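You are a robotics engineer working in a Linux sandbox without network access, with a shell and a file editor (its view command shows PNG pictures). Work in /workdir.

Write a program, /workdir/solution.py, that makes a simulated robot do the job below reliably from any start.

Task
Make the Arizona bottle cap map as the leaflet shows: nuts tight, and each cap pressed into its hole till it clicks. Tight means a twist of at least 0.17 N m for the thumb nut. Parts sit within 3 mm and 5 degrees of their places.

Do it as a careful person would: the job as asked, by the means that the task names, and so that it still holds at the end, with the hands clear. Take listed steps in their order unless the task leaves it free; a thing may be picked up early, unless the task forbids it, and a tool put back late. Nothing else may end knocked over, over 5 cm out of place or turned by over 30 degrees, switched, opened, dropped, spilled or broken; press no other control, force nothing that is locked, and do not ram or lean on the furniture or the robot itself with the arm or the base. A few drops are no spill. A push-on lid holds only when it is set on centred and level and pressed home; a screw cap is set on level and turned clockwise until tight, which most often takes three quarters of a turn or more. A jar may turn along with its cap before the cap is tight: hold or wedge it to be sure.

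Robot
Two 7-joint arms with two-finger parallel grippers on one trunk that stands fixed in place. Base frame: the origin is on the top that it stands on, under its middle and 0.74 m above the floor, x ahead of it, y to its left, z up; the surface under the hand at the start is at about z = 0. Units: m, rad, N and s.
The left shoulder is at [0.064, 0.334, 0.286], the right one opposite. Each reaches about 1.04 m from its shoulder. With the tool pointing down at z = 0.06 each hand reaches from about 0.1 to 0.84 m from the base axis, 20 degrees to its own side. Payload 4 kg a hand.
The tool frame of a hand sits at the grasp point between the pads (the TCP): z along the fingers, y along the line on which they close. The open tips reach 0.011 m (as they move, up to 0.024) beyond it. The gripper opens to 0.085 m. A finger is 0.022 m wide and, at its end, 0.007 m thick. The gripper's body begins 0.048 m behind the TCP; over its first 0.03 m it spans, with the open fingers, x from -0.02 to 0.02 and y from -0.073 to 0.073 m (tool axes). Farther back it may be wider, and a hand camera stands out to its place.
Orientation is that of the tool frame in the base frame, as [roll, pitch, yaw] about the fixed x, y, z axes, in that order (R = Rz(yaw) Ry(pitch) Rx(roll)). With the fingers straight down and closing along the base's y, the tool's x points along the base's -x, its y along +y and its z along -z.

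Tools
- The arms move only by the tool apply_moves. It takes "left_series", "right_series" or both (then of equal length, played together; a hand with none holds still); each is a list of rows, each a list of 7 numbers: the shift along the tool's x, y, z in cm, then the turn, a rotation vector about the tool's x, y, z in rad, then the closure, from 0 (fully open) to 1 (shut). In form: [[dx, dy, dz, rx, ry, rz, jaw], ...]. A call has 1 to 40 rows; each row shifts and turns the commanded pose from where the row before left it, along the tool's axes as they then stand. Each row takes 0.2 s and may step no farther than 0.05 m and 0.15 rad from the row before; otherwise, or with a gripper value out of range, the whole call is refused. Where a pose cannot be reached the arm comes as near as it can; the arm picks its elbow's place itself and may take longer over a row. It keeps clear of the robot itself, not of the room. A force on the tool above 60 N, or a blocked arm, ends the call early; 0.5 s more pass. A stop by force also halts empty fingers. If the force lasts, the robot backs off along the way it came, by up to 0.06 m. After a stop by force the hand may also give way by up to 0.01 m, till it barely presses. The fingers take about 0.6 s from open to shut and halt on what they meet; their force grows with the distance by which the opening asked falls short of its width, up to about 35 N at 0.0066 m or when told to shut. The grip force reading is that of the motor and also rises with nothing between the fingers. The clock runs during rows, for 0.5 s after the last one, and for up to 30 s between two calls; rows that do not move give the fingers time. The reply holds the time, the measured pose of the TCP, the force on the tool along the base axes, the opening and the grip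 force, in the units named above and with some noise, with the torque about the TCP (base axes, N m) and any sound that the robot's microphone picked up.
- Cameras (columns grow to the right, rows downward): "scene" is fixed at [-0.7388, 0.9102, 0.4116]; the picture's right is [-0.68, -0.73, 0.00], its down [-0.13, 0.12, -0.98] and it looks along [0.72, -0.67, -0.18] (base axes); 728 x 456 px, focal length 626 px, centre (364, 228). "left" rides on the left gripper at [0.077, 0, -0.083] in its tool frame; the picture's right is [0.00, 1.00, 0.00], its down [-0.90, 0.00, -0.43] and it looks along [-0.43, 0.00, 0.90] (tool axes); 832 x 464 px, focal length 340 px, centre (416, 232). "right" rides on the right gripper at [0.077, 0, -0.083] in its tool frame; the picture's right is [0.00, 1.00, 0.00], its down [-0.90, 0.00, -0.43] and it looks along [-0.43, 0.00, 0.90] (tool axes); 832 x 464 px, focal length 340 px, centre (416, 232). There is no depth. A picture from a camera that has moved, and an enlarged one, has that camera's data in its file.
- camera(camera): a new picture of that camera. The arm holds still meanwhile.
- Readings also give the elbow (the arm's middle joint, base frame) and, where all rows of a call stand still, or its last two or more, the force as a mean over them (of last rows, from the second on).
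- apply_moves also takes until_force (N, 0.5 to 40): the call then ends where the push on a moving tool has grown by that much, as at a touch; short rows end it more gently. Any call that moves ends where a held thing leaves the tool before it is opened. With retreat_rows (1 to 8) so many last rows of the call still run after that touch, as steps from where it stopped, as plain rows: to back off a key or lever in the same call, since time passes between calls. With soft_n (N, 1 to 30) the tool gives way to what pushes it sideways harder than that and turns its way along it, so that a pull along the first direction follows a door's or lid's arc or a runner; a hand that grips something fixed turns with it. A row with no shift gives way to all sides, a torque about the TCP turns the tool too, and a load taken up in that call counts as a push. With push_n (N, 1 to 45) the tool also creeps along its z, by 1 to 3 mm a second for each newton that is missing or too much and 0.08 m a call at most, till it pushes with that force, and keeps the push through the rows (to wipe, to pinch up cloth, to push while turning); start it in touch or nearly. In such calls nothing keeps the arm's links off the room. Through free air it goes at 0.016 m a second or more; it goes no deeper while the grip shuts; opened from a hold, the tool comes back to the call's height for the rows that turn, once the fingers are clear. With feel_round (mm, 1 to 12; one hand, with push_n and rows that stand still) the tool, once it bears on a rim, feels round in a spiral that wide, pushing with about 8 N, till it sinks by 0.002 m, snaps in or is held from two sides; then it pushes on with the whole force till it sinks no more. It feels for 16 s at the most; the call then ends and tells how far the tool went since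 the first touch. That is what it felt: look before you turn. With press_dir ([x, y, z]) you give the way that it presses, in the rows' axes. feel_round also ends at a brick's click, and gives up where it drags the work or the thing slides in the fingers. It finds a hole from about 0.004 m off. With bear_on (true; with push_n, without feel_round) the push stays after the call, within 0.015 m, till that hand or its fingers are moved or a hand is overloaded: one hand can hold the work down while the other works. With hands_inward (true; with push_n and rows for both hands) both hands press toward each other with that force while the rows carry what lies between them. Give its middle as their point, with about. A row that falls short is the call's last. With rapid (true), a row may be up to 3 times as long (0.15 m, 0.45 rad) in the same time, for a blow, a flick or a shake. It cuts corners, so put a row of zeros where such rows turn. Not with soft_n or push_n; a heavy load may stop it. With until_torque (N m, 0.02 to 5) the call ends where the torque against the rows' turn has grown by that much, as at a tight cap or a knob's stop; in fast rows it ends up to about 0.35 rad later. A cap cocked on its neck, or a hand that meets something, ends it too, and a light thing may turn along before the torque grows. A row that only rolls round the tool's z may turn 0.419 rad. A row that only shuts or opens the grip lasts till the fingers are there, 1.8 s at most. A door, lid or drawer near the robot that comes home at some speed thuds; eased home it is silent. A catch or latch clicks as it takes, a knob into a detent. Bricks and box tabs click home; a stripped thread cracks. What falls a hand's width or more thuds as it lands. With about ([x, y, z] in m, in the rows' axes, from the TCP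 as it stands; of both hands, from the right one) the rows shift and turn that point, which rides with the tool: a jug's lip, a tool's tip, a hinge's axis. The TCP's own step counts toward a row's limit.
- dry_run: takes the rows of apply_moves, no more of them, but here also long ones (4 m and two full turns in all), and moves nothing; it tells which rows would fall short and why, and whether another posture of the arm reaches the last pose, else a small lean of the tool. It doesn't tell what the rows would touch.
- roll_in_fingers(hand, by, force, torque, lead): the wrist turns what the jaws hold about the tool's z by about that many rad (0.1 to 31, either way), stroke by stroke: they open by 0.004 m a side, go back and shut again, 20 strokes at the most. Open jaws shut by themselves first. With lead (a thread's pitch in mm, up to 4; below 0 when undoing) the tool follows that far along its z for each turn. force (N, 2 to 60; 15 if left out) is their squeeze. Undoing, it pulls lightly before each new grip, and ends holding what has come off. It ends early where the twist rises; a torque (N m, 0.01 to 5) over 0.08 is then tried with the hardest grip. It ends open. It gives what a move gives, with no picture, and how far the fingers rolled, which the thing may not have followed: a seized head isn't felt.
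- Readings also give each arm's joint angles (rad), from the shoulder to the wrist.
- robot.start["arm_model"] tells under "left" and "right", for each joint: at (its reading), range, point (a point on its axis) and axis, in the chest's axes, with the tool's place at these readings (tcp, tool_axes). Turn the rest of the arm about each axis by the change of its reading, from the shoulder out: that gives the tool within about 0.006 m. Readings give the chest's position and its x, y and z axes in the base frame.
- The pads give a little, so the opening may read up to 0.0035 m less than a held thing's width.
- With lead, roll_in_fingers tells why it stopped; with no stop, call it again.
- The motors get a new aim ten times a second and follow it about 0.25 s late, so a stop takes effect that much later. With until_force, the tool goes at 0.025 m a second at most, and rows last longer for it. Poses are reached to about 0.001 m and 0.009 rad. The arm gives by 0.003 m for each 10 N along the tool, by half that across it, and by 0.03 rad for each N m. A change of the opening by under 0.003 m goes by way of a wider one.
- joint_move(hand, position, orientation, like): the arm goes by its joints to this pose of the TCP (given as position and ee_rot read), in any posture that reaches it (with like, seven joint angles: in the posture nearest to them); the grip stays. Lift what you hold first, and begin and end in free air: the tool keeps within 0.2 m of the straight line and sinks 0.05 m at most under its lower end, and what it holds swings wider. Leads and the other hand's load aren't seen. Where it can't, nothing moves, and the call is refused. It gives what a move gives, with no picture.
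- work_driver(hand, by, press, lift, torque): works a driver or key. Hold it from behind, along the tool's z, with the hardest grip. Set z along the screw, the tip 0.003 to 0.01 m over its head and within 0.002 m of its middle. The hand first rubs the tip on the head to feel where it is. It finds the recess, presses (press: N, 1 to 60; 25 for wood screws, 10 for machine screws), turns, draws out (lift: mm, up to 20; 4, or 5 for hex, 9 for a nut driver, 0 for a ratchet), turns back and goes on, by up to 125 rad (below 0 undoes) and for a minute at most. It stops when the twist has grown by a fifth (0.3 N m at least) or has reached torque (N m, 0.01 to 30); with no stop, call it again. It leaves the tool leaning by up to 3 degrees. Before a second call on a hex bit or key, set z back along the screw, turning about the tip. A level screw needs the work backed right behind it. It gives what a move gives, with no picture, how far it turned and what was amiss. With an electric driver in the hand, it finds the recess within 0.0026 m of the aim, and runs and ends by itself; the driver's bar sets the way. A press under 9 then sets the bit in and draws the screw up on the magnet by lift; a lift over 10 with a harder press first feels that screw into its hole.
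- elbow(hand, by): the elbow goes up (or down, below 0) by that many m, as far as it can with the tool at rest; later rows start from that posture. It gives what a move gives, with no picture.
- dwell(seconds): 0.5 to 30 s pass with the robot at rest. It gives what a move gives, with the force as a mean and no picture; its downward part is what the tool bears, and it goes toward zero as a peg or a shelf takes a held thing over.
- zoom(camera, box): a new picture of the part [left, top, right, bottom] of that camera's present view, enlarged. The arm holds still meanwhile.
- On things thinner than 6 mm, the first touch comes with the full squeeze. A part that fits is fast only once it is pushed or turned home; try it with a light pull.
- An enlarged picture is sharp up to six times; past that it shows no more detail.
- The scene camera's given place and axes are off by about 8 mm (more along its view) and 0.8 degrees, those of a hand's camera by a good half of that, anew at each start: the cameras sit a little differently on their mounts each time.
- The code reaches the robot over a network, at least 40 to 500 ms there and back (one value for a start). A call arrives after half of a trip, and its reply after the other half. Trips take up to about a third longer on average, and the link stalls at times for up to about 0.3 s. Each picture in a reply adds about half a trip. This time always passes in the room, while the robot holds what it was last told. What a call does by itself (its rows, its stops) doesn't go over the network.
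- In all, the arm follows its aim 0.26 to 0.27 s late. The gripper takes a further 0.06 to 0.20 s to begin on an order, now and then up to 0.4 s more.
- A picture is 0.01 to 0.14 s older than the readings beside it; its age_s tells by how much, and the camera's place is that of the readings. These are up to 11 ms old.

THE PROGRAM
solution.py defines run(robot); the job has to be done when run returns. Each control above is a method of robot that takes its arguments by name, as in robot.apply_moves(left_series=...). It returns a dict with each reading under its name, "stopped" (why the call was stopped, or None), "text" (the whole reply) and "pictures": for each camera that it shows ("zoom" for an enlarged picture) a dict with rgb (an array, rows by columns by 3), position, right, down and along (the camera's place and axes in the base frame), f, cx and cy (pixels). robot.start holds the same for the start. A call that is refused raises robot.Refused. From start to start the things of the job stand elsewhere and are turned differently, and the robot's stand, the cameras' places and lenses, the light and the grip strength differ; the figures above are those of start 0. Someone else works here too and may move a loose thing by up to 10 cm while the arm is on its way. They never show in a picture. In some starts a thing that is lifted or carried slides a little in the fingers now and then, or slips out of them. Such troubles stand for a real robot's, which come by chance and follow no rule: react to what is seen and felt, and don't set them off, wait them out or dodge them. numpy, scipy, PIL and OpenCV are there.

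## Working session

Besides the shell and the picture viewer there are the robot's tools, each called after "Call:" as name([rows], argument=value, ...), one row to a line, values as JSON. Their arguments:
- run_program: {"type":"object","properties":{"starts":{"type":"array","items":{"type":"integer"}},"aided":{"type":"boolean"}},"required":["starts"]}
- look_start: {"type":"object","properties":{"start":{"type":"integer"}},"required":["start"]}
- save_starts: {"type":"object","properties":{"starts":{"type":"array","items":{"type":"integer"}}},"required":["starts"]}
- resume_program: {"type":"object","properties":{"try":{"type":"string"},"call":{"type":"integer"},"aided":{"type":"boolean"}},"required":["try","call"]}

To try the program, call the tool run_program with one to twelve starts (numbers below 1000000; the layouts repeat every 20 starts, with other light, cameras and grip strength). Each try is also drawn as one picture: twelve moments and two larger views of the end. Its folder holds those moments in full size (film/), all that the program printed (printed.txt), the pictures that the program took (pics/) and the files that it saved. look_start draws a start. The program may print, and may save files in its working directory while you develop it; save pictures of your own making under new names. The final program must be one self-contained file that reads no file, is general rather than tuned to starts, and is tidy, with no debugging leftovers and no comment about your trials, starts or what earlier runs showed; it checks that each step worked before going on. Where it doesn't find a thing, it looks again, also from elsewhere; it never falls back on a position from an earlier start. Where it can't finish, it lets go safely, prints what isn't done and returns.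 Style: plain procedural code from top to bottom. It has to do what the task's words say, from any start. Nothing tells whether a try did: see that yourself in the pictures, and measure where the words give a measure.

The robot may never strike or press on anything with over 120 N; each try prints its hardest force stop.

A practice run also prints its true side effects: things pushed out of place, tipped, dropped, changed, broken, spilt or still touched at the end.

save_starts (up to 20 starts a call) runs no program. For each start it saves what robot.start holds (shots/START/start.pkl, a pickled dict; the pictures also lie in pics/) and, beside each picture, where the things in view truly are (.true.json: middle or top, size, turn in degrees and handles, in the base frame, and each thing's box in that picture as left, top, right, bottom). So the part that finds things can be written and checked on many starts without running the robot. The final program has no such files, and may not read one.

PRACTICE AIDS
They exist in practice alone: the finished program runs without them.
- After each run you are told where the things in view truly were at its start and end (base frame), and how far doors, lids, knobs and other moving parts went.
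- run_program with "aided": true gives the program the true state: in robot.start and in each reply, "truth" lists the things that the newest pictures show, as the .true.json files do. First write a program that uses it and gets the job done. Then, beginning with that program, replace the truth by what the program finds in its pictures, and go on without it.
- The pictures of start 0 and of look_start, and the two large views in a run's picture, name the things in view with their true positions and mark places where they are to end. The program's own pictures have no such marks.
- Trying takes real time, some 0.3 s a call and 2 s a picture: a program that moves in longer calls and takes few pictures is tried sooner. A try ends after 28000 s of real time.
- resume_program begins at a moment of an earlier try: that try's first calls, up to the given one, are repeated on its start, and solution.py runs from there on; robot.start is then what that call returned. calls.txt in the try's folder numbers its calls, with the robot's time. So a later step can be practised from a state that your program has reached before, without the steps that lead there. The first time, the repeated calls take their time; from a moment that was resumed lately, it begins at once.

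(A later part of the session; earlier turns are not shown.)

```bash
cd /workdir && cat src/a_head.py src/b_kin.py src/c_move.py
```

```text
"""Assemble the Arizona bottle cap map: spacers, cutout, thumb nuts, then the caps."""
from collections import Counter

import cv2
import numpy as np
from scipy.optimize import least_squares
from scipy.spatial.transform import Rotation

HANDS = ("right", "left")
UP = np.array([0.0, 0.0, 1.0])

# The hand.
FULL_OPEN = 0.085
LENS = np.array([0.077, 0.0, -0.083])
LENS_TILT = 0.445
LENS_AXES = np.array([[0, 1, 0], [-np.cos(LENS_TILT), 0, -np.sin(LENS_TILT)], [-np.sin(LENS_TILT), 0, np.cos(LENS_TILT)]])
WRIST_LENGTH = 0.31
REST = {"right": np.array([0.0, -0.6, 0.0, 1.45, 0.0, 1.8, 1.57]),
        "left": np.array([-0.25, -0.6, 0.0, 1.45, 0.0, 1.8, 1.57])}
OVERVIEW = (("left", (0.33, 0.24, 0.43), 200), ("left", (0.40, 0.10, 0.45), -10), ("left", (0.22, -0.10, 0.43), -110),
            ("right", (0.43, -0.24, 0.43), 10), ("right", (0.34, -0.22, 0.43), 170))

# The kit. Places on the map are (east, north) from the middle of the cutout.
SIZE = {"spacer": (0.009, 0.012), "nut": (0.0125, 0.015), "cap": (0.0155, 0.0063)}
RING_RADIUS = 0.0093
RING_EDGES = (0.00875, 0.0099)
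PROFILES = {"spacer": ((3.8, -6), (8.5, -6), (9, -5.5), (9, 5.5), (8.5, 6), (3.8, 6)),
            "nut": ((3.5, -7.5), (11.5, -7.5), (12.4, -6.5), (12.4, 6.5), (11.5, 7.5)),
            "cap": ((13, -3.1), (15.5, -3.1), (13.4, 2.3), (12.6, 3.1), (9.9, 3.1), (8.75, 3.1))}
PLAQUE_HALF = np.array([0.125, 0.140])
PLAQUE_TOP = 0.020
STUD_TOP = 0.047
TRAY_HALF = np.array([0.123, 0.150])
TRAY_TOP = 0.010
PEG_TOP = 0.0181
PEG_RADIUS = 0.012
CAP_TOP_ON_PEG = 0.0243
CUTOUT_HALF = np.array([0.101, 0.120])
CUTOUT_THICKNESS = 0.006
CUTOUT_BALANCE = np.array([0.0075, 0.0044])
CUTOUT_TOP_ON_REST = 0.044
MAP_TOP = PLAQUE_TOP + SIZE["spacer"][1] + CUTOUT_THICKNESS
STUDS = np.array([(-56.1, 101.0), (82.8, 101.0), (21.9, -96.0)]) / 1000
HOLES = np.array([(-13.05, 96.6), (39.8, 96.7), (-40.05, 55.8), (13.4, 55.85), (66.8, 55.85),
                  (-40.0, 8.95), (13.4, 9.0), (66.85, 9.05), (-40.1, -35.9), (13.35, -35.9),
                  (66.85, -35.9), (-24.1, -75.9), (69.0, -86.0)]) / 1000
HOLE_RIMS = ((0.0165, 0.0), (0.0134, -0.0019))
MAP_ON_PLAQUE = np.array([-0.0015, 0.0056])
HOLE_COLOURS = ("yellow", "yellow", "red", "yellow", "red", "red", "white", "red",
                "blue", "blue", "blue", "blue", "blue")
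OUTLINE = np.array([(-74.5, 120), (101, 120), (101, -120), (30.2, -120), (-101, -71), (-98.2, -61.2),
                    (-91, -59.7), (-89.1, -52), (-97.1, -47), (-98.1, -33.2), (-91.1, -24), (-88.1, -4.1),
                    (-78.4, 5.1), (-86.9, 13.9), (-95.1, 30.5), (-94.2, 38.7), (-97, 56.9), (-98.9, 81.2),
                    (-86.9, 82.8), (-80.9, 78.4), (-74.5, 86)]) / 1000
LETTERING = ((-0.11, -0.13), (-0.012, -0.114))
SEAT_HEIGHT = {"spacer": 0.026, "nut": 0.0455, "cap": 0.039}
THREAD_PITCH = 0.001
TONES = {"nut": (0.85, 0.2), "white": (0.03, 0.02), "red": (0.2, 1.25), "yellow": (1.9, 0.18), "blue": (-0.6, -0.42)}
AREA = ((0.0, -0.6), (0.7, 0.7))
LEAFLET_HALF = 0.213
LEAFLET_HEIGHT = 0.265
LEAFLET_LEAN = 0.155
LEAFLET_DEPTH = 0.195

# How the parts are handled.
HOVER = 0.06
SEAT_HOVER = {"spacer": 0.06, "nut": 0.045, "cap": 0.03}
SIDES = np.arange(24) * np.pi / 12
LEANS = np.radians([0, -8, 8, -15, 15, -22, 22, -30, 30, -40, 40, 50, 60])
TIPS_ABOVE_FOOT = {"spacer": 0.0025, "nut": 0.0045}
SKIRT_LEAN = 0.41
SKIRT_SQUEEZE = 0.0238
RIM_SQUEEZE = 0.027
CAP_RELEASE = 0.038
DRAW_REACH = 0.024
RELAY_COST = 3.0
SURE_SCORE = {"spacer": 0.41, "nut": 0.44, "cap": 0.33}
LEAN_RANGE = np.radians([-60, 74])
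HOLE_PAIRS = ((5, 6), (6, 7), (3, 6), (6, 9), (2, 3), (3, 4), (8, 9), (9, 10), (2, 5), (5, 8), (4, 7), (7, 10))
NUT_GRIP_HEIGHT = MAP_TOP + 0.0285
NUT_WIDTH = 0.0246
RUNNING_SQUEEZE = 15
TIGHT = 0.18
CUTOUT = ("cutout", 0)
STEPS = ([("spacer", place) for place in range(3)] + [CUTOUT] + [("nut", place) for place in range(3)]
         + [(name, place) for place, name in enumerate(HOLE_COLOURS)])

world = {}


class Trouble(Exception):
    """A step went wrong, and may be tried again."""


class Refusal(Trouble):
    """The robot would not carry out a call."""


class Missing(Trouble):
    """A part is nowhere to be found."""


# ---------------------------------------------------------------- geometry

def unit(v):
    return v / np.maximum(np.linalg.norm(v, axis=-1, keepdims=True), 1e-12)


def wrap(angle):
    return (angle + np.pi) % (2 * np.pi) - np.pi


def heading(angle):
    angle = np.asarray(angle, float)
    return np.stack([np.cos(angle), np.sin(angle), np.zeros_like(angle)], -1)


def turned(points, angle):
    c, s = np.cos(angle), np.sin(angle)
    return np.asarray(points) @ np.array([[c, s], [-s, c]])


def placed(pose, points, z=None):
    """Points of a flat thing with pose (x, y, yaw), in the base frame."""
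    flat = turned(points, pose[2]) + pose[:2]
    return flat if z is None else np.concatenate([flat, np.full(flat.shape[:-1] + (1,), z)], -1)


def tool_axes(side, lean=0.0):
    """Fingers down with the camera toward azimuth side, leaned about the closing line."""
    side, lean = np.broadcast_arrays(np.asarray(side, float), np.asarray(lean, float))
    out = heading(side)
    c, s = np.cos(lean)[..., None], np.sin(lean)[..., None]
    return np.stack([c * out + s * UP, heading(side - np.pi / 2), s * out - c * UP], -1)


def side_of(tool):
    return np.arctan2(tool[1, 0], tool[0, 0])


def lean_of(tool):
    return np.arcsin(tool[..., 2, 0])


def tip_reach(opening):
    """How far the finger tips stand beyond the TCP."""
    return float(np.interp(opening, [0, 0.017, 0.026, 0.034, 0.051, 0.068, 0.085],
                           [0.0241, 0.0243, 0.0239, 0.0232, 0.0208, 0.0168, 0.0108]))


# ---------------------------------------------------------------- arm model

def forward(hand, joints):
    """Joint points, joint axes, TCP and tool axes for an array of postures."""
    model = world["robot"].start["arm_model"][hand]
    joints = np.atleast_2d(joints)
    turn = np.tile(np.eye(3), (len(joints), 1, 1))
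    shift = np.tile(np.array(world["robot"].start["chest position"], float), (len(joints), 1))
    points, axes = [], []
    for i in range(7):
        point, axis = np.array(model["point"][i]), unit(np.array(model["axis"][i]))
        points.append(turn @ point + shift)
        axes.append(turn @ axis)
        step = Rotation.from_rotvec(np.outer(joints[:, i] - model["at"][i], axis)).as_matrix()
        turn = turn @ step
        shift = points[-1] - turn @ point
    tool = Rotation.from_matrix(np.array(model["tool_axes"]).T).as_matrix()
    return np.stack(points, 1), np.stack(axes, 1), turn @ np.array(model["tcp"]) + shift, turn @ tool


def postures(hand, tcp, tool, swing):
    """Elbow-up postures for tool poses, with the third joint at swing, and how well each suits the arm."""
    points, axes, _, _ = forward(hand, np.zeros(7))
    reach = tcp - WRIST_LENGTH * tool[:, :, 2] - points[0, 1]
    ahead = np.cross(axes[0, 1], UP)
    joints = np.tile([0.0, 0.5, 0.0, 1.7, 0.0, 0.9, 0.0], (len(tcp), 1))
    joints[:, 0] = np.sign(axes[0, 0, 2]) * wrap(np.arctan2(reach[:, 1], reach[:, 0]) - np.arctan2(ahead[1], ahead[0]))
    joints[:, 2] = swing
    _, axes, _, now = forward(hand, joints)
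    roll = np.arctan2((tool[:, :, 0] * now[:, :, 1]).sum(1), (tool[:, :, 0] * now[:, :, 0]).sum(1))
    joints[:, 6] = roll * np.sign((axes[:, 6] * now[:, :, 2]).sum(1))
    free = [0, 1, 3, 4, 5, 6]
    for _ in range(22):
        points, axes, at, now = forward(hand, joints)
        error = np.hstack([tcp - at, 0.25 * Rotation.from_matrix(tool @ now.transpose(0, 2, 1)).as_rotvec()])
        slope = np.concatenate([np.cross(axes, at[:, None] - points), 0.25 * axes], 2)[:, free]
        step = np.linalg.solve(slope @ slope.transpose(0, 2, 1) + 1e-4 * np.eye(6), slope @ error[..., None])[..., 0]
        joints[:, free] += step / np.maximum(1, np.abs(step).max(1, keepdims=True) / 0.4)
    joints = wrap(joints)
    limits = np.array(world["robot"].start["arm_model"][hand]["range"])
    spare = np.minimum(joints - limits[:, 0], limits[:, 1] - joints) - [0.1, 0.1, 0.1, 0.05, 0.15, 0.08, 0.15]
    good = (np.linalg.norm(error, axis=1) < 0.001) & (spare.min(1) > 0) & (joints[:, 3] > 0.35)
    awkward = (np.maximum(0, 0.25 - spare).sum(1) * 2 + 2 * np.maximum(0, 0.5 - np.abs(joints[:, 5]))
               + np.maximum(0, 0.8 - joints[:, 3]) + 0.4 * np.abs(joints[:, 2]) + 0.15 * np.abs(joints[:, 4]))
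    return joints, np.where(good, awkward, np.inf)


def hand_balls(opening):
    """Balls (x, y, z, radius) in the tool frame that cover the hand above its finger pads."""
    balls = [(0, 0, z, 0.040) for z in (-0.115, -0.15, -0.19, -0.23)]
    balls += [(0, 0, -0.07, 0.028), (-0.036, 0, -0.092, 0.024), (-0.036, 0, -0.112, 0.024),
              (0.082, 0, -0.100, 0.022), (0.05, 0, -0.118, 0.012)]
    balls += [(0.058, y, -0.152, 0.024) for y in (-0.028, 0, 0.028)]
    knuckle = tip_reach(opening) - 0.048
    for sign in (-1, 1):
        balls += [(0, sign * (opening / 2 + 0.014), knuckle, 0.019),
                  (0, sign * (0.034 + opening / 4), knuckle - 0.024, 0.020),
                  (0, sign * (0.046 + opening / 8), knuckle - 0.048, 0.020)]
    return np.array(balls, float)


def finger_balls(opening):
    """Balls in the tool frame that cover the two fingers."""
    tip = tip_reach(opening)
    rows = [(0.0035, 0.0035, 0.0036), (0.006, 0.013, 0.006), (0.007, 0.026, 0.008)]
    return np.array([(x * (0.011 - radius), sign * (opening / 2 + out), tip - back, radius)
                     for sign in (-1, 1) for out, back, radius in rows for x in (-1, 0, 1)])


def carried(balls, tcp, tool):
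    """Centres of tool-frame balls for an array of tool poses."""
    return tcp[:, None] + balls[:, :3] @ tool.transpose(0, 2, 1)


def arm_balls(hand, joints):
    """Centres and radii of balls over the links from the upper arm to the wrist, with the tool pose."""
    points, _, tcp, tool = forward(hand, joints)
    shoulder, elbow, wrist = points[:, 1], points[:, 3], points[:, 5]
    centres = [shoulder + t * (elbow - shoulder) for t in (0.2, 0.4, 0.6, 0.8, 1)]
    centres += [elbow + t * (wrist - elbow) for t in (0.25, 0.5, 0.75, 1)] + [wrist + 0.045 * tool[:, :, 2]]
    radii = [0.062, 0.056, 0.056, 0.062, 0.072, 0.06, 0.05, 0.05, 0.058, 0.05]
    return np.stack(centres, 1), np.array(radii), tcp, tool


# ---------------------------------------------------------------- clearance

def from_segment(points, a, b):
    a, b = np.array(a, float), np.array(b, float)
    t = np.clip((points - a) @ (b - a) / ((b - a) @ (b - a)), 0, 1)
    return np.linalg.norm(points - a - t[..., None] * (b - a), axis=-1)


def outside(*gaps):
    gaps = np.stack(np.broadcast_arrays(*gaps))
    return np.linalg.norm(np.maximum(gaps, 0), axis=0) + np.minimum(gaps.max(0), 0)


def from_block(points, pose, half, top):
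    local = np.abs(turned(points[..., :2] - pose[:2], -pose[2])) - half
    return outside(local[..., 0], local[..., 1], points[..., 2] - top)


def from_post(points, at, radius, top):
    return outside(np.linalg.norm(points[..., :2] - at[:2], axis=-1) - radius, points[..., 2] - top)


def from_room(points):
    """Distance from the walls with their shelf and sill, the leaflet and the robot's mast."""
    x, y, z = points[..., 0], points[..., 1], points[..., 2]
    back, side = world["back wall"] - x, y - world["side wall"]
    foot, half = world["leaflet"]
    local = turned(points[..., :2] - foot[:2], -foot[2])
    face = (z * LEAFLET_LEAN - local[..., 0] * LEAFLET_HEIGHT) / np.hypot(LEAFLET_LEAN, LEAFLET_HEIGHT)
    wedge = np.maximum.reduce([face, z - LEAFLET_HEIGHT, local[..., 0] - LEAFLET_DEPTH])
    return np.minimum.reduce([
        back, side, outside(back - 0.225, 0.79 - z), outside(side - 0.04, 0.58 - back, 0.49 - z, z - 0.54),
        outside(wedge, np.abs(local[..., 1]) - half),
        from_segment(points, (-0.012, 0, 0.1), (-0.19, 0, 0.8)) - 0.024,
        from_block(points, np.array([-0.025, 0, 0]), np.array([0.1, 0.035]), 0.125),
        from_post(points, np.zeros(2), 0.05, 0.08)])


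def from_kit(points, but=None):
    """Distance from the table and what lies on it, leaving out one part."""
    gaps = [points[..., 2]]
    gaps += [from_block(points, *block) for block in world["blocks"].values()]
    gaps += [from_post(points, *post) for posts in world["posts"].values() for post in posts]
    for part in world["loose"]:
        if part is not but:
            radius, height = SIZE[part["kind"]]
            lying = np.sqrt(max(0, 1 - part["axis"][2] ** 2))
            top = part["centre"][2] + radius * lying + height / 2 * abs(part["axis"][2])
            gaps.append(from_post(points, part["centre"], radius + 0.003 * lying, top))
    return np.minimum.reduce(gaps)


def clearance(hand, joints, opening, other_joints):
    """For each posture, the least gap between the arm, fingers aside, and everything else."""
    links, link_radii, tcp, tool = arm_balls(hand, joints)
    balls = hand_balls(opening)
    centres = np.concatenate([links, carried(balls, tcp, tool)], 1)
    radii = np.concatenate([link_radii, balls[:, 3]])
    gaps = from_room(centres)
    gaps[:, len(link_radii):] = np.minimum(gaps[:, len(link_radii):], from_kit(centres[:, len(link_radii):]) + 0.006)
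    theirs, their_radii, their_tcp, their_tool = arm_balls(other_hand(hand), other_joints)
    their_hand = their_tcp[0] - np.outer([0.0, 0.08, 0.15, 0.22], their_tool[0, :, 2])
    for centre, radius in zip([*theirs[0], *their_hand], [*their_radii, 0.06, 0.1, 0.085, 0.045]):
        gaps = np.minimum(gaps, np.linalg.norm(centres - centre, axis=-1) - radius - 0.01)
    for name in HANDS:
        base = world["bases"][name]
        column = np.minimum(from_post(centres, base, 0.05, 0.28),
                            np.linalg.norm(centres - [*base, 0.285], axis=-1) - 0.075)
        first = 7 if name == hand else 0
        gaps[:, first:] = np.minimum(gaps, column)[:, first:]
    return (gaps - radii).min(1)


def finger_clearance(tcp, tool, balls, but=None):
    centres = carried(balls, tcp, tool)
    return (np.minimum(from_room(centres), from_kit(centres, but)) - balls[:, 3]).min(1)


# ---------------------------------------------------------------- moving

def other_hand(hand):
    return HANDS[1 - HANDS.index(hand)]


def reading(hand, name):
    return world["reply"][hand + "_" + name]


def joints_of(hand):
    return np.array(reading(hand, "joint angles"), float)


def pose_of(hand):
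    return np.array(reading(hand, "position")), Rotation.from_euler("xyz", reading(hand, "ee_rot")).as_matrix()


def is_empty(hand):
    return reading(hand, "gripper_width") < world["asked opening"][hand] + 0.0012


def call(control, **arguments):
    """Use a control that moves, keep its readings, and notice a click or a part that slips out."""
    try:
        reply = world["reply"] = getattr(world["robot"], control)(**arguments)
    except world["robot"].Refused as refusal:
        raise Refusal(f"{control} was refused: {refusal}") from None
    world["clicked"] |= "snap" in reply["text"]
    held = world["held"]
    if held and (is_empty(held["hand"]) or "left the tool" in (reply["stopped"] or "")):
        world["held"] = None
        world["lost at"].append(pose_of(held["hand"])[0])
        raise Trouble(f"the {held['name']} slipped out of the {held['hand']} hand")
    return reply


def play(hand, steps, **options):
    """Run rows of (shift in m, turn in rad), both in the tool's axes, at the present grip."""
    closure = float(np.clip(1 - world["asked opening"][hand] / FULL_OPEN, 0, 1))
    rows = [[*(100 * float(v) for v in step[:3]), *(float(v) for v in step[3:]), closure] for step in steps]
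    return call("apply_moves", **{hand + "_series": rows}, **options)


def set_jaws(hand, opening):
    world["asked opening"][hand] = opening
    return play(hand, np.zeros((1, 6)))


def slide(hand, tcp, tool=None, step=0.03, **options):
    """Move the tool along a straight line."""
    at, axes = pose_of(hand)
    turn = np.zeros(3) if tool is None else Rotation.from_matrix(axes.T @ tool).as_rotvec()
    count = int(np.clip(np.ceil(max(np.linalg.norm(tcp - at) / step, np.linalg.norm(turn) / 0.12)), 1, 40))
    steps = []
    for _ in range(count):
        steps.append([*(axes.T @ (tcp - at) / count), *(turn / count)])
        axes = axes @ Rotation.from_rotvec(turn / count).as_matrix()
    return play(hand, steps, **options)


def lift(hand, height, step=0.02):
    return slide(hand, pose_of(hand)[0] + height * UP, step=step)


def settle(hand, tcp, tool):
    """Slide to a pose, and correct what the arm leaves over."""
    for share in (1, 0.6, *[0.5] * 7):
        at, axes = pose_of(hand)
        turn = Rotation.from_matrix(axes.T @ tool).as_rotvec()
        if np.linalg.norm((at - tcp)[:2]) < 0.00055 and abs(at[2] - tcp[2]) < 0.0007 and np.linalg.norm(turn) < 0.009:
            return
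        if slide(hand, at + share * (tcp - at), axes @ Rotation.from_rotvec(share * turn).as_matrix())["stopped"]:
            raise Trouble(f"the {hand} hand met something")


def way_is_free(hand, start, goal, margin):
    """Whether the joints can go straight from one posture to the other."""
    t = np.linspace(0, 1, 8 + int(16 * np.abs(goal - start).max()))[:, None]
    joints = start + t * (goal - start)
    _, _, tcp, tool = forward(hand, joints)
    opening = reading(hand, "gripper_width")
    load = world["held"]["balls"] if world["held"] and world["held"]["hand"] == hand else []
    gaps = np.minimum(clearance(hand, joints, opening, joints_of(other_hand(hand))),
                      finger_clearance(tcp, tool, np.vstack([finger_balls(opening), *load])))
    wanted = np.interp(t[:, 0], [0, 0.3, 0.7, 1], [min(gaps[0], margin), margin, margin, min(gaps[-1], margin)]) - 0.004
    stray = from_segment(tcp, tcp[0], tcp[-1] + 1e-6).max()
    return (gaps >= wanted).all() and stray < 0.17 and tcp[:, 2].min() > min(tcp[0, 2], tcp[-1, 2]) - 0.035


def detours(hand, start, goal, spread):
    """Free postures around the straight way between two others, the nearest first."""
    random = world["random"]
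    vias = start + np.clip(random.uniform(-0.3, 1.3, (300, 1)), 0, 1) * (goal - start)
    change = spread * random.uniform([-0.7, -0.7, -0.2, -0.7, 0, 0, 0], [0.7, 0.15, 0.2, 0.5, 0, 0, 0], (300, 7))
    change[:, 5] = -change[:, 1] - change[:, 3]
    vias += change * random.uniform(0.1, 1, (300, 1))
    vias[::2, 6] = random.choice([start[6], goal[6]], 150)
    limits = np.array(world["robot"].start["arm_model"][hand]["range"])
    vias = vias[((vias > limits[:, 0] + 0.05) & (vias < limits[:, 1] - 0.05)).all(1) & (vias[:, 3] > 0.35)]
    vias = vias[clearance(hand, vias, reading(hand, "gripper_width"), joints_of(other_hand(hand))) > 0.02]
    return vias[np.argsort(np.linalg.norm(vias - start, axis=1) + np.linalg.norm(vias - goal, axis=1))]


def route(hand, goal):
    """Postures that lead to the goal, by way of one or two others where the straight way is not free."""
    start = joints_of(hand)
    for margin, spread in ((0.018, 1), (0.009, 1.4)):
        if way_is_free(hand, start, goal, margin):
            return [goal]
        firsts, lasts = [], []
        for via in detours(hand, start, goal, spread):
            first, last = way_is_free(hand, start, via, margin), way_is_free(hand, via, goal, margin)
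            if first and last:
                return [via, goal]
            firsts += [via] * int(first)
            lasts += [via] * int(last)
        for first in firsts[::max(1, len(firsts) // 15)]:
            for last in lasts[::max(1, len(lasts) // 15)]:
                if way_is_free(hand, first, last, margin):
                    return [first, last, goal]
    raise Trouble(f"no free way for the {hand} arm")


def swing(hand, posture, splits=3):
    """Go straight to a posture by the joints; where the robot refuses that, by way of the posture halfway."""
    _, _, tcp, tool = forward(hand, posture)
    try:
        reply = call("joint_move", hand=hand, position=tcp[0].tolist(), like=posture.tolist(),
                     orientation=Rotation.from_matrix(tool[0]).as_euler("xyz").tolist())
    except Refusal:
        if not splits:
            raise
        swing(hand, (joints_of(hand) + posture) / 2, splits - 1)
        return swing(hand, posture, splits - 1)
    if reply["stopped"] or np.linalg.norm(pose_of(hand)[0] - tcp[0]) > 0.02:
        raise Trouble(f"the {hand} arm was stopped on its way: {reply['stopped']}")


def travel(hand, goal):
    """Go to a posture, clear of everything known."""
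    for posture in route(hand, goal):
        swing(hand, posture)


def at_rest(hand):
    return np.abs(joints_of(hand) - REST[hand])[:6].max() < 0.1


def make_room(hand):
    """Take the other arm out of the way of this one."""
    other = other_hand(hand)
    if not at_rest(other):
        travel(other, np.append(REST[other][:6], joints_of(other)[6]))
```

```bash
cd /workdir && cat src/d_cam.py src/e_edges.py src/e_fit.py src/f_calib.py src/g_room.py
```

```text
# ---------------------------------------------------------------- cameras

def mounted(picture, mount):
    """The camera of a picture, corrected by how it truly sits on its mount."""
    given = Rotation.from_matrix(np.array([picture["right"], picture["down"], picture["along"]]).T).as_matrix()
    return {"at": np.array(picture["position"]) + given @ mount[:3],
            "axes": given @ Rotation.from_rotvec(mount[3:]).as_matrix(),
            "f": picture["f"], "centre": np.array([picture["cx"], picture["cy"]])}


def tool_of(picture):
    """The pose of the tool when its camera took a picture."""
    tool = np.array([picture["right"], picture["down"], picture["along"]]).T @ LENS_AXES
    return np.array(picture["position"]) - tool @ LENS, tool


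def as_view(hand, picture, opening):
    view = mounted(picture, world["mount"][hand])
    view.update(hand=hand, picture=picture, opening=opening, rgb=picture["rgb"].astype(np.float32))
    return view


def project(view, points):
    local = (np.asarray(points) - view["at"]) @ view["axes"]
    return local[..., :2] / np.maximum(local[..., 2:], 1e-3) * view["f"] + view["centre"]


def on_level(view, pixels, z):
    """Where the rays through pixels meet the level plane at z."""
    flat = (np.asarray(pixels, float) - view["centre"]) / view["f"]
    rays = np.concatenate([flat, np.ones_like(flat[..., :1])], -1) @ view["axes"].T
    return view["at"] + rays * (z - view["at"][2]) / rays[..., 2:]


def present_view(hand):
    """The hand's camera as it stands now, without taking a picture."""
    tcp, tool = pose_of(hand)
    right, down, along = LENS_AXES @ tool.T
    picture = dict(world["robot"].start["pictures"][hand], position=tcp + tool @ LENS, right=right, down=down, along=along)
    return as_view(hand, picture, reading(hand, "gripper_width"))


def in_tool_frame(view):
    tcp, tool = pose_of(view["hand"])
    return dict(view, at=(view["at"] - tcp) @ tool, axes=tool.T @ view["axes"], free=unblocked(view))


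def snap(hand, target=None, width=0.06):
    """A picture of the hand's camera; with a target, enlarged to show that width around it."""
    if target is None:
        picture = world["robot"].camera(camera=hand)["pictures"][hand]
    else:
        view = present_view(hand)
        size = np.array(view["rgb"].shape[1::-1], float)
        half = size / 2 * np.clip(width * view["f"] / ((target - view["at"]) @ view["axes"][:, 2]) / size[1], 0.17, 1)
        middle = np.clip(project(view, target), half, size - half)
        box = [*(middle - half).tolist(), *(middle + half).tolist()]
        picture = world["robot"].zoom(camera=hand, box=box)["pictures"]["zoom"]
    return as_view(hand, picture, reading(hand, "gripper_width"))


def look_from(hand, lens, sides, leans=(LENS_TILT,)):
    """Take the camera to a place, with the first side and lean that the arm can take there."""
    side, lean = (v.ravel() for v in np.meshgrid(sides, leans))
    tools = tool_axes(side, lean)
    joints, awkward = postures(hand, np.asarray(lens) - tools @ LENS, tools, 0.0)
    fits = np.isfinite(awkward) & (clearance(hand, joints, reading(hand, "gripper_width"), REST[other_hand(hand)]) > 0.015)
    if not fits.any():
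        raise Trouble(f"the {hand} camera cannot get to {np.round(lens, 2)}")
    travel(hand, joints[fits.argmax()])


def hidden(lens, points):
    """Whether the room or the robot's stand lies between a lens and points."""
    blocked = False
    for t in np.linspace(0, 0.85, 12) ** 1.5:
        way = points + t * (lens - points)
        gaps = [from_room(way)] + [from_post(way, base, 0.05, 0.36) for base in world["bases"].values()]
        blocked = blocked | (np.minimum.reduce(gaps) < 0.004)
    return blocked


def plan_look(hand, target, distance, sides=SIDES, leans=(0.0, 0.22, LENS_TILT, 0.8)):
    """The cheapest posture in which the camera faces a target, and its cost."""
    side, lean, scale = (v.ravel() for v in np.meshgrid(sides, leans, (1, 1.3)))
    tool = tool_axes(side, lean)
    lens = target - (distance * scale)[:, None] * (tool @ LENS_AXES[2])
    tcp, opening = lens - tool @ LENS, reading(hand, "gripper_width")
    joints, cost = postures(hand, tcp, tool, 0.0)
    gaps = np.minimum(clearance(hand, joints, opening, REST[other_hand(hand)]), finger_clearance(tcp, tool, finger_balls(opening)))
    cost += 0.15 * np.abs(joints - joints_of(hand)).max(1) + 2 * (scale - 1) + 30 * np.maximum(0, 0.03 - gaps)
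    cost[(gaps < 0.012) | hidden(lens, target + 0.01 * UP)] = np.inf
    return joints[cost.argmin()], cost.min()


def can_look(target, distance, **choices):
    return any(np.isfinite(plan_look(hand, target, distance, **choices)[1]) for hand in HANDS)


def look_at(target, distance, hands=HANDS, **choices):
    """Bring a camera to face a target, and tell whose it is."""
    plans = {hand: plan_look(hand, target, distance, **choices) for hand in hands}
    hand = min(hands, key=lambda name: plans[name][1] + 0.5 * (not at_rest(other_hand(name))))
    if np.isinf(plans[hand][1]):
        raise Trouble(f"no camera can be brought to look at {np.round(target, 2)}")
    make_room(hand)
    travel(hand, plans[hand][0])
    return hand


def watcher(target):
    """The hand whose camera already has a good sight of a place, if any."""
    for hand in HANDS:
        view = present_view(hand)
        way = view["at"] - target
        if (np.linalg.norm(way) < 0.36 and unit(way)[2] > 0.8 and not hidden(view["at"], target + 0.01 * UP)
                and in_sight(view, target + 0.025 * heading(SIDES)).all()):
            return hand
    return None


def close_up(target, width=0.08):
    return snap(watcher(target) or look_at(target, 0.26), target, width)


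def overview():
    """Pictures of the whole work area."""
    views = []
    for hand, lens, side in OVERVIEW:
        make_room(hand)
        look_from(hand, lens + world["random"].uniform(-0.012, 0.012, 3), np.radians(side + np.array([0, 20, -20, 45, -45])))
        if world["asked opening"][hand] < FULL_OPEN:
            set_jaws(hand, FULL_OPEN)
        views.append(snap(hand))
    return views

# ---------------------------------------------------------------- edges in pictures

def sample(view, points, image=None):
    pixels = (project(view, points) - 0.5).astype(np.float32)
    return cv2.remap(view["rgb"] if image is None else image, pixels[..., 0], pixels[..., 1], cv2.INTER_LINEAR)


def unblocked(view):
    """A mask of the pixels that the camera's own hand does not cover."""
    if "free" not in view:
        free = np.ones(view["rgb"].shape[:2], np.float32)
        tcp, tool = tool_of(view["picture"])
        tip, half = tip_reach(view["opening"]), view["opening"] / 2
        for sign in (-1, 1):
            pad = [(x, sign * (half + y), tip + z) for x in (-0.012, 0.012)
                   for y, z in ((-0.0007, 0.001), (0.008, 0.001), (0.016, -0.007), (-0.0007, -0.04), (0.02, -0.04))]
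            links = [(x, sign * y, z) for x in (-0.02, 0.02)
                     for y, z in ((half, tip - 0.038), (half + 0.03, tip - 0.034), (0.075, -0.05), (0.0, -0.05))]
            for corners in (pad, links):
                outline = project(view, tcp + np.array(corners) @ tool.T).clip(-9000, 9000).astype(np.int32)
                cv2.fillConvexPoly(free, cv2.convexHull(outline), 0)
        view["free"] = cv2.erode(free, np.ones((5, 5)), borderValue=0)
    return view["free"]


def in_sight(view, points):
    shape = np.shape(points)[:-1]
    return sample(view, np.reshape(points, (-1, shape[-1] if shape else 1, 3)), unblocked(view)).reshape(shape) > 0.99


def level_grid(low, high, cell, z):
    """Points of a level plane, with x along the rows and y along the columns."""
    x, y = np.meshgrid(*map(np.arange, low, high, np.broadcast_to(cell, 2)), indexing="ij")
    return np.stack([x, y, np.full_like(x, z)], -1)


def edge_field(image, blur, faint):
    """Edge directions as doubled angles; of length 1 where the contrast is well above faint."""
    image = cv2.GaussianBlur(np.log(image + 15), (0, 0), blur)
    slope = (np.gradient(image, axis=0) + 1j * np.gradient(image, axis=1)) * blur
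    return ((slope ** 2).sum(-1) / ((np.abs(slope) ** 2).sum(-1) + faint ** 2)).astype(np.complex64)


def match(field, cells, normals):
    """How well an outline lies on edges, for each cell as its origin."""
    size = int(np.abs(cells).max()) + 2
    kernel = np.zeros((2 * size + 1, 2 * size + 1), np.complex64)
    rows, columns = np.round(cells + size).astype(int).T
    np.add.at(kernel, (rows, columns), (normals[:, 0] + 1j * normals[:, 1]) ** 2 / len(cells))
    return sum(cv2.filter2D(np.ascontiguousarray(part(field)), -1, np.ascontiguousarray(part(kernel)),
                            borderType=cv2.BORDER_CONSTANT) for part in (np.real, np.imag))


def peaks(score, apart, least):
    """Rows and columns of the local maxima, the best first."""
    found = np.argwhere((score >= cv2.dilate(score, np.ones((2 * apart + 1,) * 2))) & (score > least))
    return found[np.argsort(-score[tuple(found.T)])]


def circle(centre, radius, count):
    """Points and normals of a flat circle."""
    normals = heading(np.arange(count) * 2 * np.pi / count)[:, :2]
    return centre + radius * normals, normals


def polygon(corners, spacing):
    """Points and normals along a flat, closed outline."""
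    points, normals = [], []
    for a, b in zip(corners, np.roll(corners, -1, 0)):
        count = max(1, int(np.linalg.norm(b - a) / spacing))
        points.append(a + np.outer((np.arange(count) + 0.5) / count, b - a))
        normals.append(np.tile(turned(unit(b - a), np.pi / 2), (count, 1)))
    return np.vstack(points), np.vstack(normals)


def rectangle(half):
    return np.array([(-1, -1), (1, -1), (1, 1), (-1, 1)]) * half


def level_field(views, grid, blur, faint=0.02):
    """The edges on a level plane, as a mean over the views that see each point."""
    total, count = 0, 0
    for view in views:
        free = cv2.erode(sample(view, grid, unblocked(view)), np.ones((5, 5)))
        total = total + edge_field(sample(view, grid), blur, faint) * free
        count = count + free
    return total / np.maximum(count, 1)


def search_outline(views, outline, z, low, high, yaws, cell=0.003):
    """The pose and the score at which a flat outline best lies on the edges within an area."""
    points, normals = outline
    grid = level_grid(low, high, cell, z)
    field = level_field(views, grid, 1.0)
    best = (None, -1.0)
    for yaw in yaws:
        score = match(field, turned(points, yaw) / cell, turned(normals, yaw))
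        if score.max() > best[1]:
            best = (np.array([*grid.reshape(-1, 3)[score.argmax(), :2], yaw]), score.max())
    return best


# ---------------------------------------------------------------- fitting outlines

def blurred(view, sigma):
    """The picture in log colours, blurred by about sigma pixels."""
    level = int(np.clip(round(2 * np.log2(sigma)), -1, 6))
    if level not in view:
        view[level] = cv2.GaussianBlur(np.log(view["rgb"] + 15), (0, 0), 2 ** (level / 2))
    return view[level]


def edges_near(view, points, tangents, reach):
    """For outline points: their normals across the line of sight, the way to the edge nearby, and its clearness."""
    rays = points - view["at"]
    pixel = np.median(rays @ view["axes"][:, 2]) / view["f"]
    step = max(reach / 6, 0.6 * pixel)
    normals = unit(np.cross(tangents, rays))
    beside = unit(np.cross(rays, normals))
    ticks = np.arange(-8, 9)
    line = points[:, None] + step * ticks[:, None] * normals[:, None]
    image = blurred(view, 0.8 * step / pixel)
    left, middle, right = (sample(view, line + side * step * beside[:, None], image) for side in (-1, 0, 1))
    across = np.linalg.norm(np.gradient(left + middle + right, axis=1), axis=-1) / 3
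    clear = across ** 2 / (across ** 2 + 2 * ((right - left) ** 2).sum(-1) + 0.012 ** 2)
    crest = (across[:, 1:-1] > across[:, :-2]) & (across[:, 1:-1] >= across[:, 2:])
    merit = crest * (clear * across ** 0.3 * np.exp(-(ticks / 6) ** 2))[:, 1:-1]
    rows, best = np.arange(len(points)), merit.argmax(1) + 1
    before, here, after = (across[rows, best + i] for i in (-1, 0, 1))
    ways = step * (ticks[best] + np.clip((after - before) / (4 * here - 2 * after - 2 * before + 1e-9), -0.5, 0.5))
    return normals, ways, clear[rows, best] * crest.any(1), step


def fit_outline(views, outline, centre, turn, slack, reaches):
    """Move a thing till its outline lies on edges. slack is how freely it shifts and turns; gives the pose and a score."""
    moved, score = np.zeros(6), 0.0
    for reach in np.repeat(reaches, 2):
        slopes, ways, clears, steps = [], [], [], []
        for view in views:
            points, tangents = outline((view["at"] - centre) @ turn)
            points, tangents = centre + points @ turn.T, tangents @ turn.T
            seen = in_sight(view, points)
            if seen.sum() > 8:
                normals, way, clear, step = edges_near(view, points[seen], tangents[seen], reach)
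                slopes.append(np.hstack([normals, np.cross(points[seen] - centre, normals)]) * slack / step)
                ways.append(way / step)
                clears.append(clear)
        if not ways:
            return centre, turn, 0.0
        slopes, ways, clears = np.vstack(slopes), np.concatenate(ways), np.concatenate(clears)
        change = np.zeros(6)
        for spread in (5, 3, 2, 1.5):
            weights = clears / (1 + ((ways - slopes @ change) / spread) ** 2) ** 2 / 8
            change = np.linalg.solve((slopes.T * weights) @ slopes + np.eye(6), (slopes.T * weights) @ ways - moved)
        moved += change
        centre, turn = centre + (change * slack)[:3], Rotation.from_rotvec((change * slack)[3:]).as_matrix() @ turn
        score = (clears * np.exp(-((ways - slopes @ change) / 2) ** 2)).sum() / (len(ways) + 6)
    return centre, turn, score


def round_outline(eye, profile, count=48):
    """Points and tangents of what an eye sees of a round thing with a profile of (radius, z) in mm."""
    radius, z = np.array([(0, profile[0][1]), *profile, (0, profile[-1][1])]).T / 1000
    out = heading(np.arange(count) * 2 * np.pi / count)
    circles = radius[:, None, None] * out + z[:, None, None] * UP
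    normals = np.diff(z)[:, None, None] * out - np.diff(radius)[:, None, None] * UP
    facing = ((eye - circles[1:]) * normals).sum(-1) > 0
    on_end = np.isin(z[1:-1], z[[0, -1]])[:, None] & (abs(eye[2]) > 0.2 * np.linalg.norm(eye))
    drawn = (facing[1:] != facing[:-1]) | (facing[1:] & on_end)
    points, tangents = [circles[1:-1][drawn]], [np.cross(UP, circles[1:-1][drawn])]
    i = np.diff(z).argmax()
    widening, length, aside = radius[i + 1] - radius[i], z[i + 1] - z[i], max(np.hypot(*eye[:2]), 1e-9)
    cosine = (radius[i] + (eye[2] - z[i]) * widening / length) / aside
    if abs(cosine) < 0.9:
        along = np.linspace(0, 1, int(count * length / (6 * radius[i]) * aside / np.linalg.norm(eye)) + 2)[1:-1, None]
        for out in heading(np.arctan2(eye[1], eye[0]) + np.array([-1, 1]) * np.arccos(cosine)):
            rise = widening * out + length * UP
            points.append(radius[i] * out + z[i] * UP + along * rise)
            tangents.append(np.tile(rise, (len(along), 1)))
    return np.vstack(points), np.vstack(tangents)


def part_outline(kind):
    return lambda eye: round_outline(eye, PROFILES[kind])


def with_axis(axis):
    """A turn that takes z to an axis."""
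    return Rotation.align_vectors([axis], [UP])[0].as_matrix()


# ---------------------------------------------------------------- calibration

def ring_centre(view, whiteness, centre):
    """The middle of the ring printed on a level cap, or None where no clean ring shows."""
    _, normals = circle(0, 1, 40)
    offsets = np.linspace(-0.0024, 0.0024, 25)
    basis = np.column_stack([normals, np.ones(len(normals))])
    for _ in range(3):
        flat = centre[:2] + normals[:, None] * (RING_RADIUS + offsets)[:, None]
        across = sample(view, np.dstack([flat, np.full(flat.shape[:2], centre[2])]), whiteness)
        across = across - np.linspace(across[:, 0], across[:, -1], len(offsets)).T
        across *= np.sign(across.sum())
        weight = np.maximum(across - 0.3 * across.max(1, keepdims=True), 1e-9)
        found = weight @ offsets / weight.sum(1)
        change = np.linalg.lstsq(basis, found, rcond=None)[0]
        centre = centre + [change[0], change[1], 0]
    clean = np.std(found - basis @ change) < 0.0003 and abs(change[2]) < 0.0009
    return centre if clean and in_sight(view, centre + 0.011 * heading(SIDES)).all() else None


def rings_in(view):
    """The rings of the caps that stand on their pegs."""
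    cell = 0.0008
    grid = level_grid((0.05, -0.6), (0.65, 0.15), cell, CAP_TOP_ON_PEG)
    whiteness = view["rgb"].min(-1)
    off = np.linalg.norm(np.mgrid[-14:15, -14:15], axis=0) * cell - RING_RADIUS
    kernel = (1 - (off / 0.001) ** 2) * np.exp(-(off / 0.001) ** 2 / 2)
    flat = sample(view, grid, whiteness)
    inside = (np.abs(off) < 0.0022).astype(np.float32)
    kernel = ((kernel - np.average(kernel, weights=inside)) * inside).astype(np.float32)
    mean, square = (cv2.filter2D(image, -1, inside / inside.sum()) for image in (flat, flat ** 2))
    score = cv2.filter2D(flat, -1, kernel) / np.sqrt((np.abs(square - mean ** 2) + 4) * inside.sum() * (kernel ** 2).sum())
    found = [ring_centre(view, whiteness, grid[tuple(at)]) for at in peaks(np.abs(score), 18, 0.35)[:25]]
    return np.array([centre for centre in found if centre is not None]).reshape(-1, 3)


def fit_mount(hand, views):
    """Find how the camera sits on the hand, from the same rings seen from several sides."""
    for _ in range(2):
        places, seen = [], []
        for view in views:
            view.update(mounted(view["picture"], world["mount"][hand]))
            for centre in rings_in(view):
                known = [i for i, place in enumerate(places) if np.linalg.norm(place - centre) < 0.03]
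                seen.append((view["picture"], known[0] if known else len(places), project(view, centre)))
                places += [] if known else [centre]

        def misses(x):
            cameras = {id(view["picture"]): mounted(view["picture"], x[:6]) for view in views}
            rings = np.column_stack([x[6:].reshape(-1, 2), np.full(len(places), CAP_TOP_ON_PEG)])
            return np.concatenate([project(cameras[id(picture)], rings[i]) - pixel for picture, i, pixel in seen]
                                  + [x[:6] / [0.03, 0.03, 0.03, 0.06, 0.06, 0.06]])

        if len(seen) - len(places) < 8:
            return False
        fit = least_squares(misses, [*world["mount"][hand], *np.array(places)[:, :2].ravel()],
                            loss="soft_l1", f_scale=0.2, x_scale=0.001)
        world["mount"][hand] = fit.x[:6]
    for view in views:
        view.update(mounted(view["picture"], fit.x[:6]))
        view.pop("free", None)
    return np.median(np.abs(fit.fun)) < 0.3


# ---------------------------------------------------------------- the room

def step_score(views, lines, across, weights):
    """For each line of points, how plainly a weighted sum of the log colours rises across it."""
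    total, count = 0, 0
    for view in views:
        near, far = (np.log(sample(view, lines + sign * across) + 15) @ weights for sign in (-1, 1))
        seen = in_sight(view, lines - across) & in_sight(view, lines + across)
        total, count = total + (np.tanh(far - near) * seen).sum(1), count + seen.sum(1)
    return total / (count + 0.3 * lines.shape[1])


def find_leaflet(views):
    """The middle and the turn of the leaflet's foot, where its white paper begins."""
    paper = np.array([0, 0, 2.0])
    feet = level_grid((0.33, -0.2), (0.7, 0.35), (0.003, 0.025), 0).reshape(-1, 1, 3)
    along = np.linspace(-0.17, 0.17, 24)[:, None]
    yaws = np.radians(np.arange(-20, 21))
    score = np.array([step_score(views, feet + along * heading(yaw + np.pi / 2), 0.004 * heading(yaw), paper) for yaw in yaws])
    if score.max() < 0.3:
        raise Trouble("the leaflet is not in sight")
    turn, place = np.unravel_index(score.argmax(), score.shape)
    ahead, left = heading(yaws[turn]), heading(yaws[turn] + np.pi / 2)
    feet = feet[place] + np.arange(-0.2, 0.2, 0.002)[:, None, None] * left
    slope = np.linspace(0, 0.35, 24)[:, None] * (LEAFLET_LEAN * ahead + LEAFLET_HEIGHT * UP)
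    score = sum(step_score(views, feet + sign * LEAFLET_HALF * left + slope, -sign * 0.004 * left, paper) for sign in (-1, 1))
    return np.array([*feet[score.argmax(), 0, :2], yaws[turn]])


def find_wall(views, lines, outward):
    """Of several lines, the one where the red of the table top most plainly ends."""
    score = step_score(views, lines, 0.006 * outward, np.array([-8.0, 8.0, 0]))
    if score.max() < 0.2:
        raise Trouble("the edge of the table is not in sight")
    return lines[score.argmax(), 0] - 0.005 * outward


def find_room(views):
    foot = find_leaflet(views)
    side = find_wall(views, level_grid((0.1, -0.8), (0.6, -0.42), (0.015, 0.003), 0).transpose(1, 0, 2), heading(-np.pi / 2))[1]
    back = find_wall(views, level_grid((0.58, side + 0.03), (0.9, foot[1] - LEAFLET_HALF - 0.1), (0.003, 0.005), 0), heading(0))[0]
    world.update({"leaflet": (foot, LEAFLET_HALF + 0.002), "side wall": side, "back wall": back})
```

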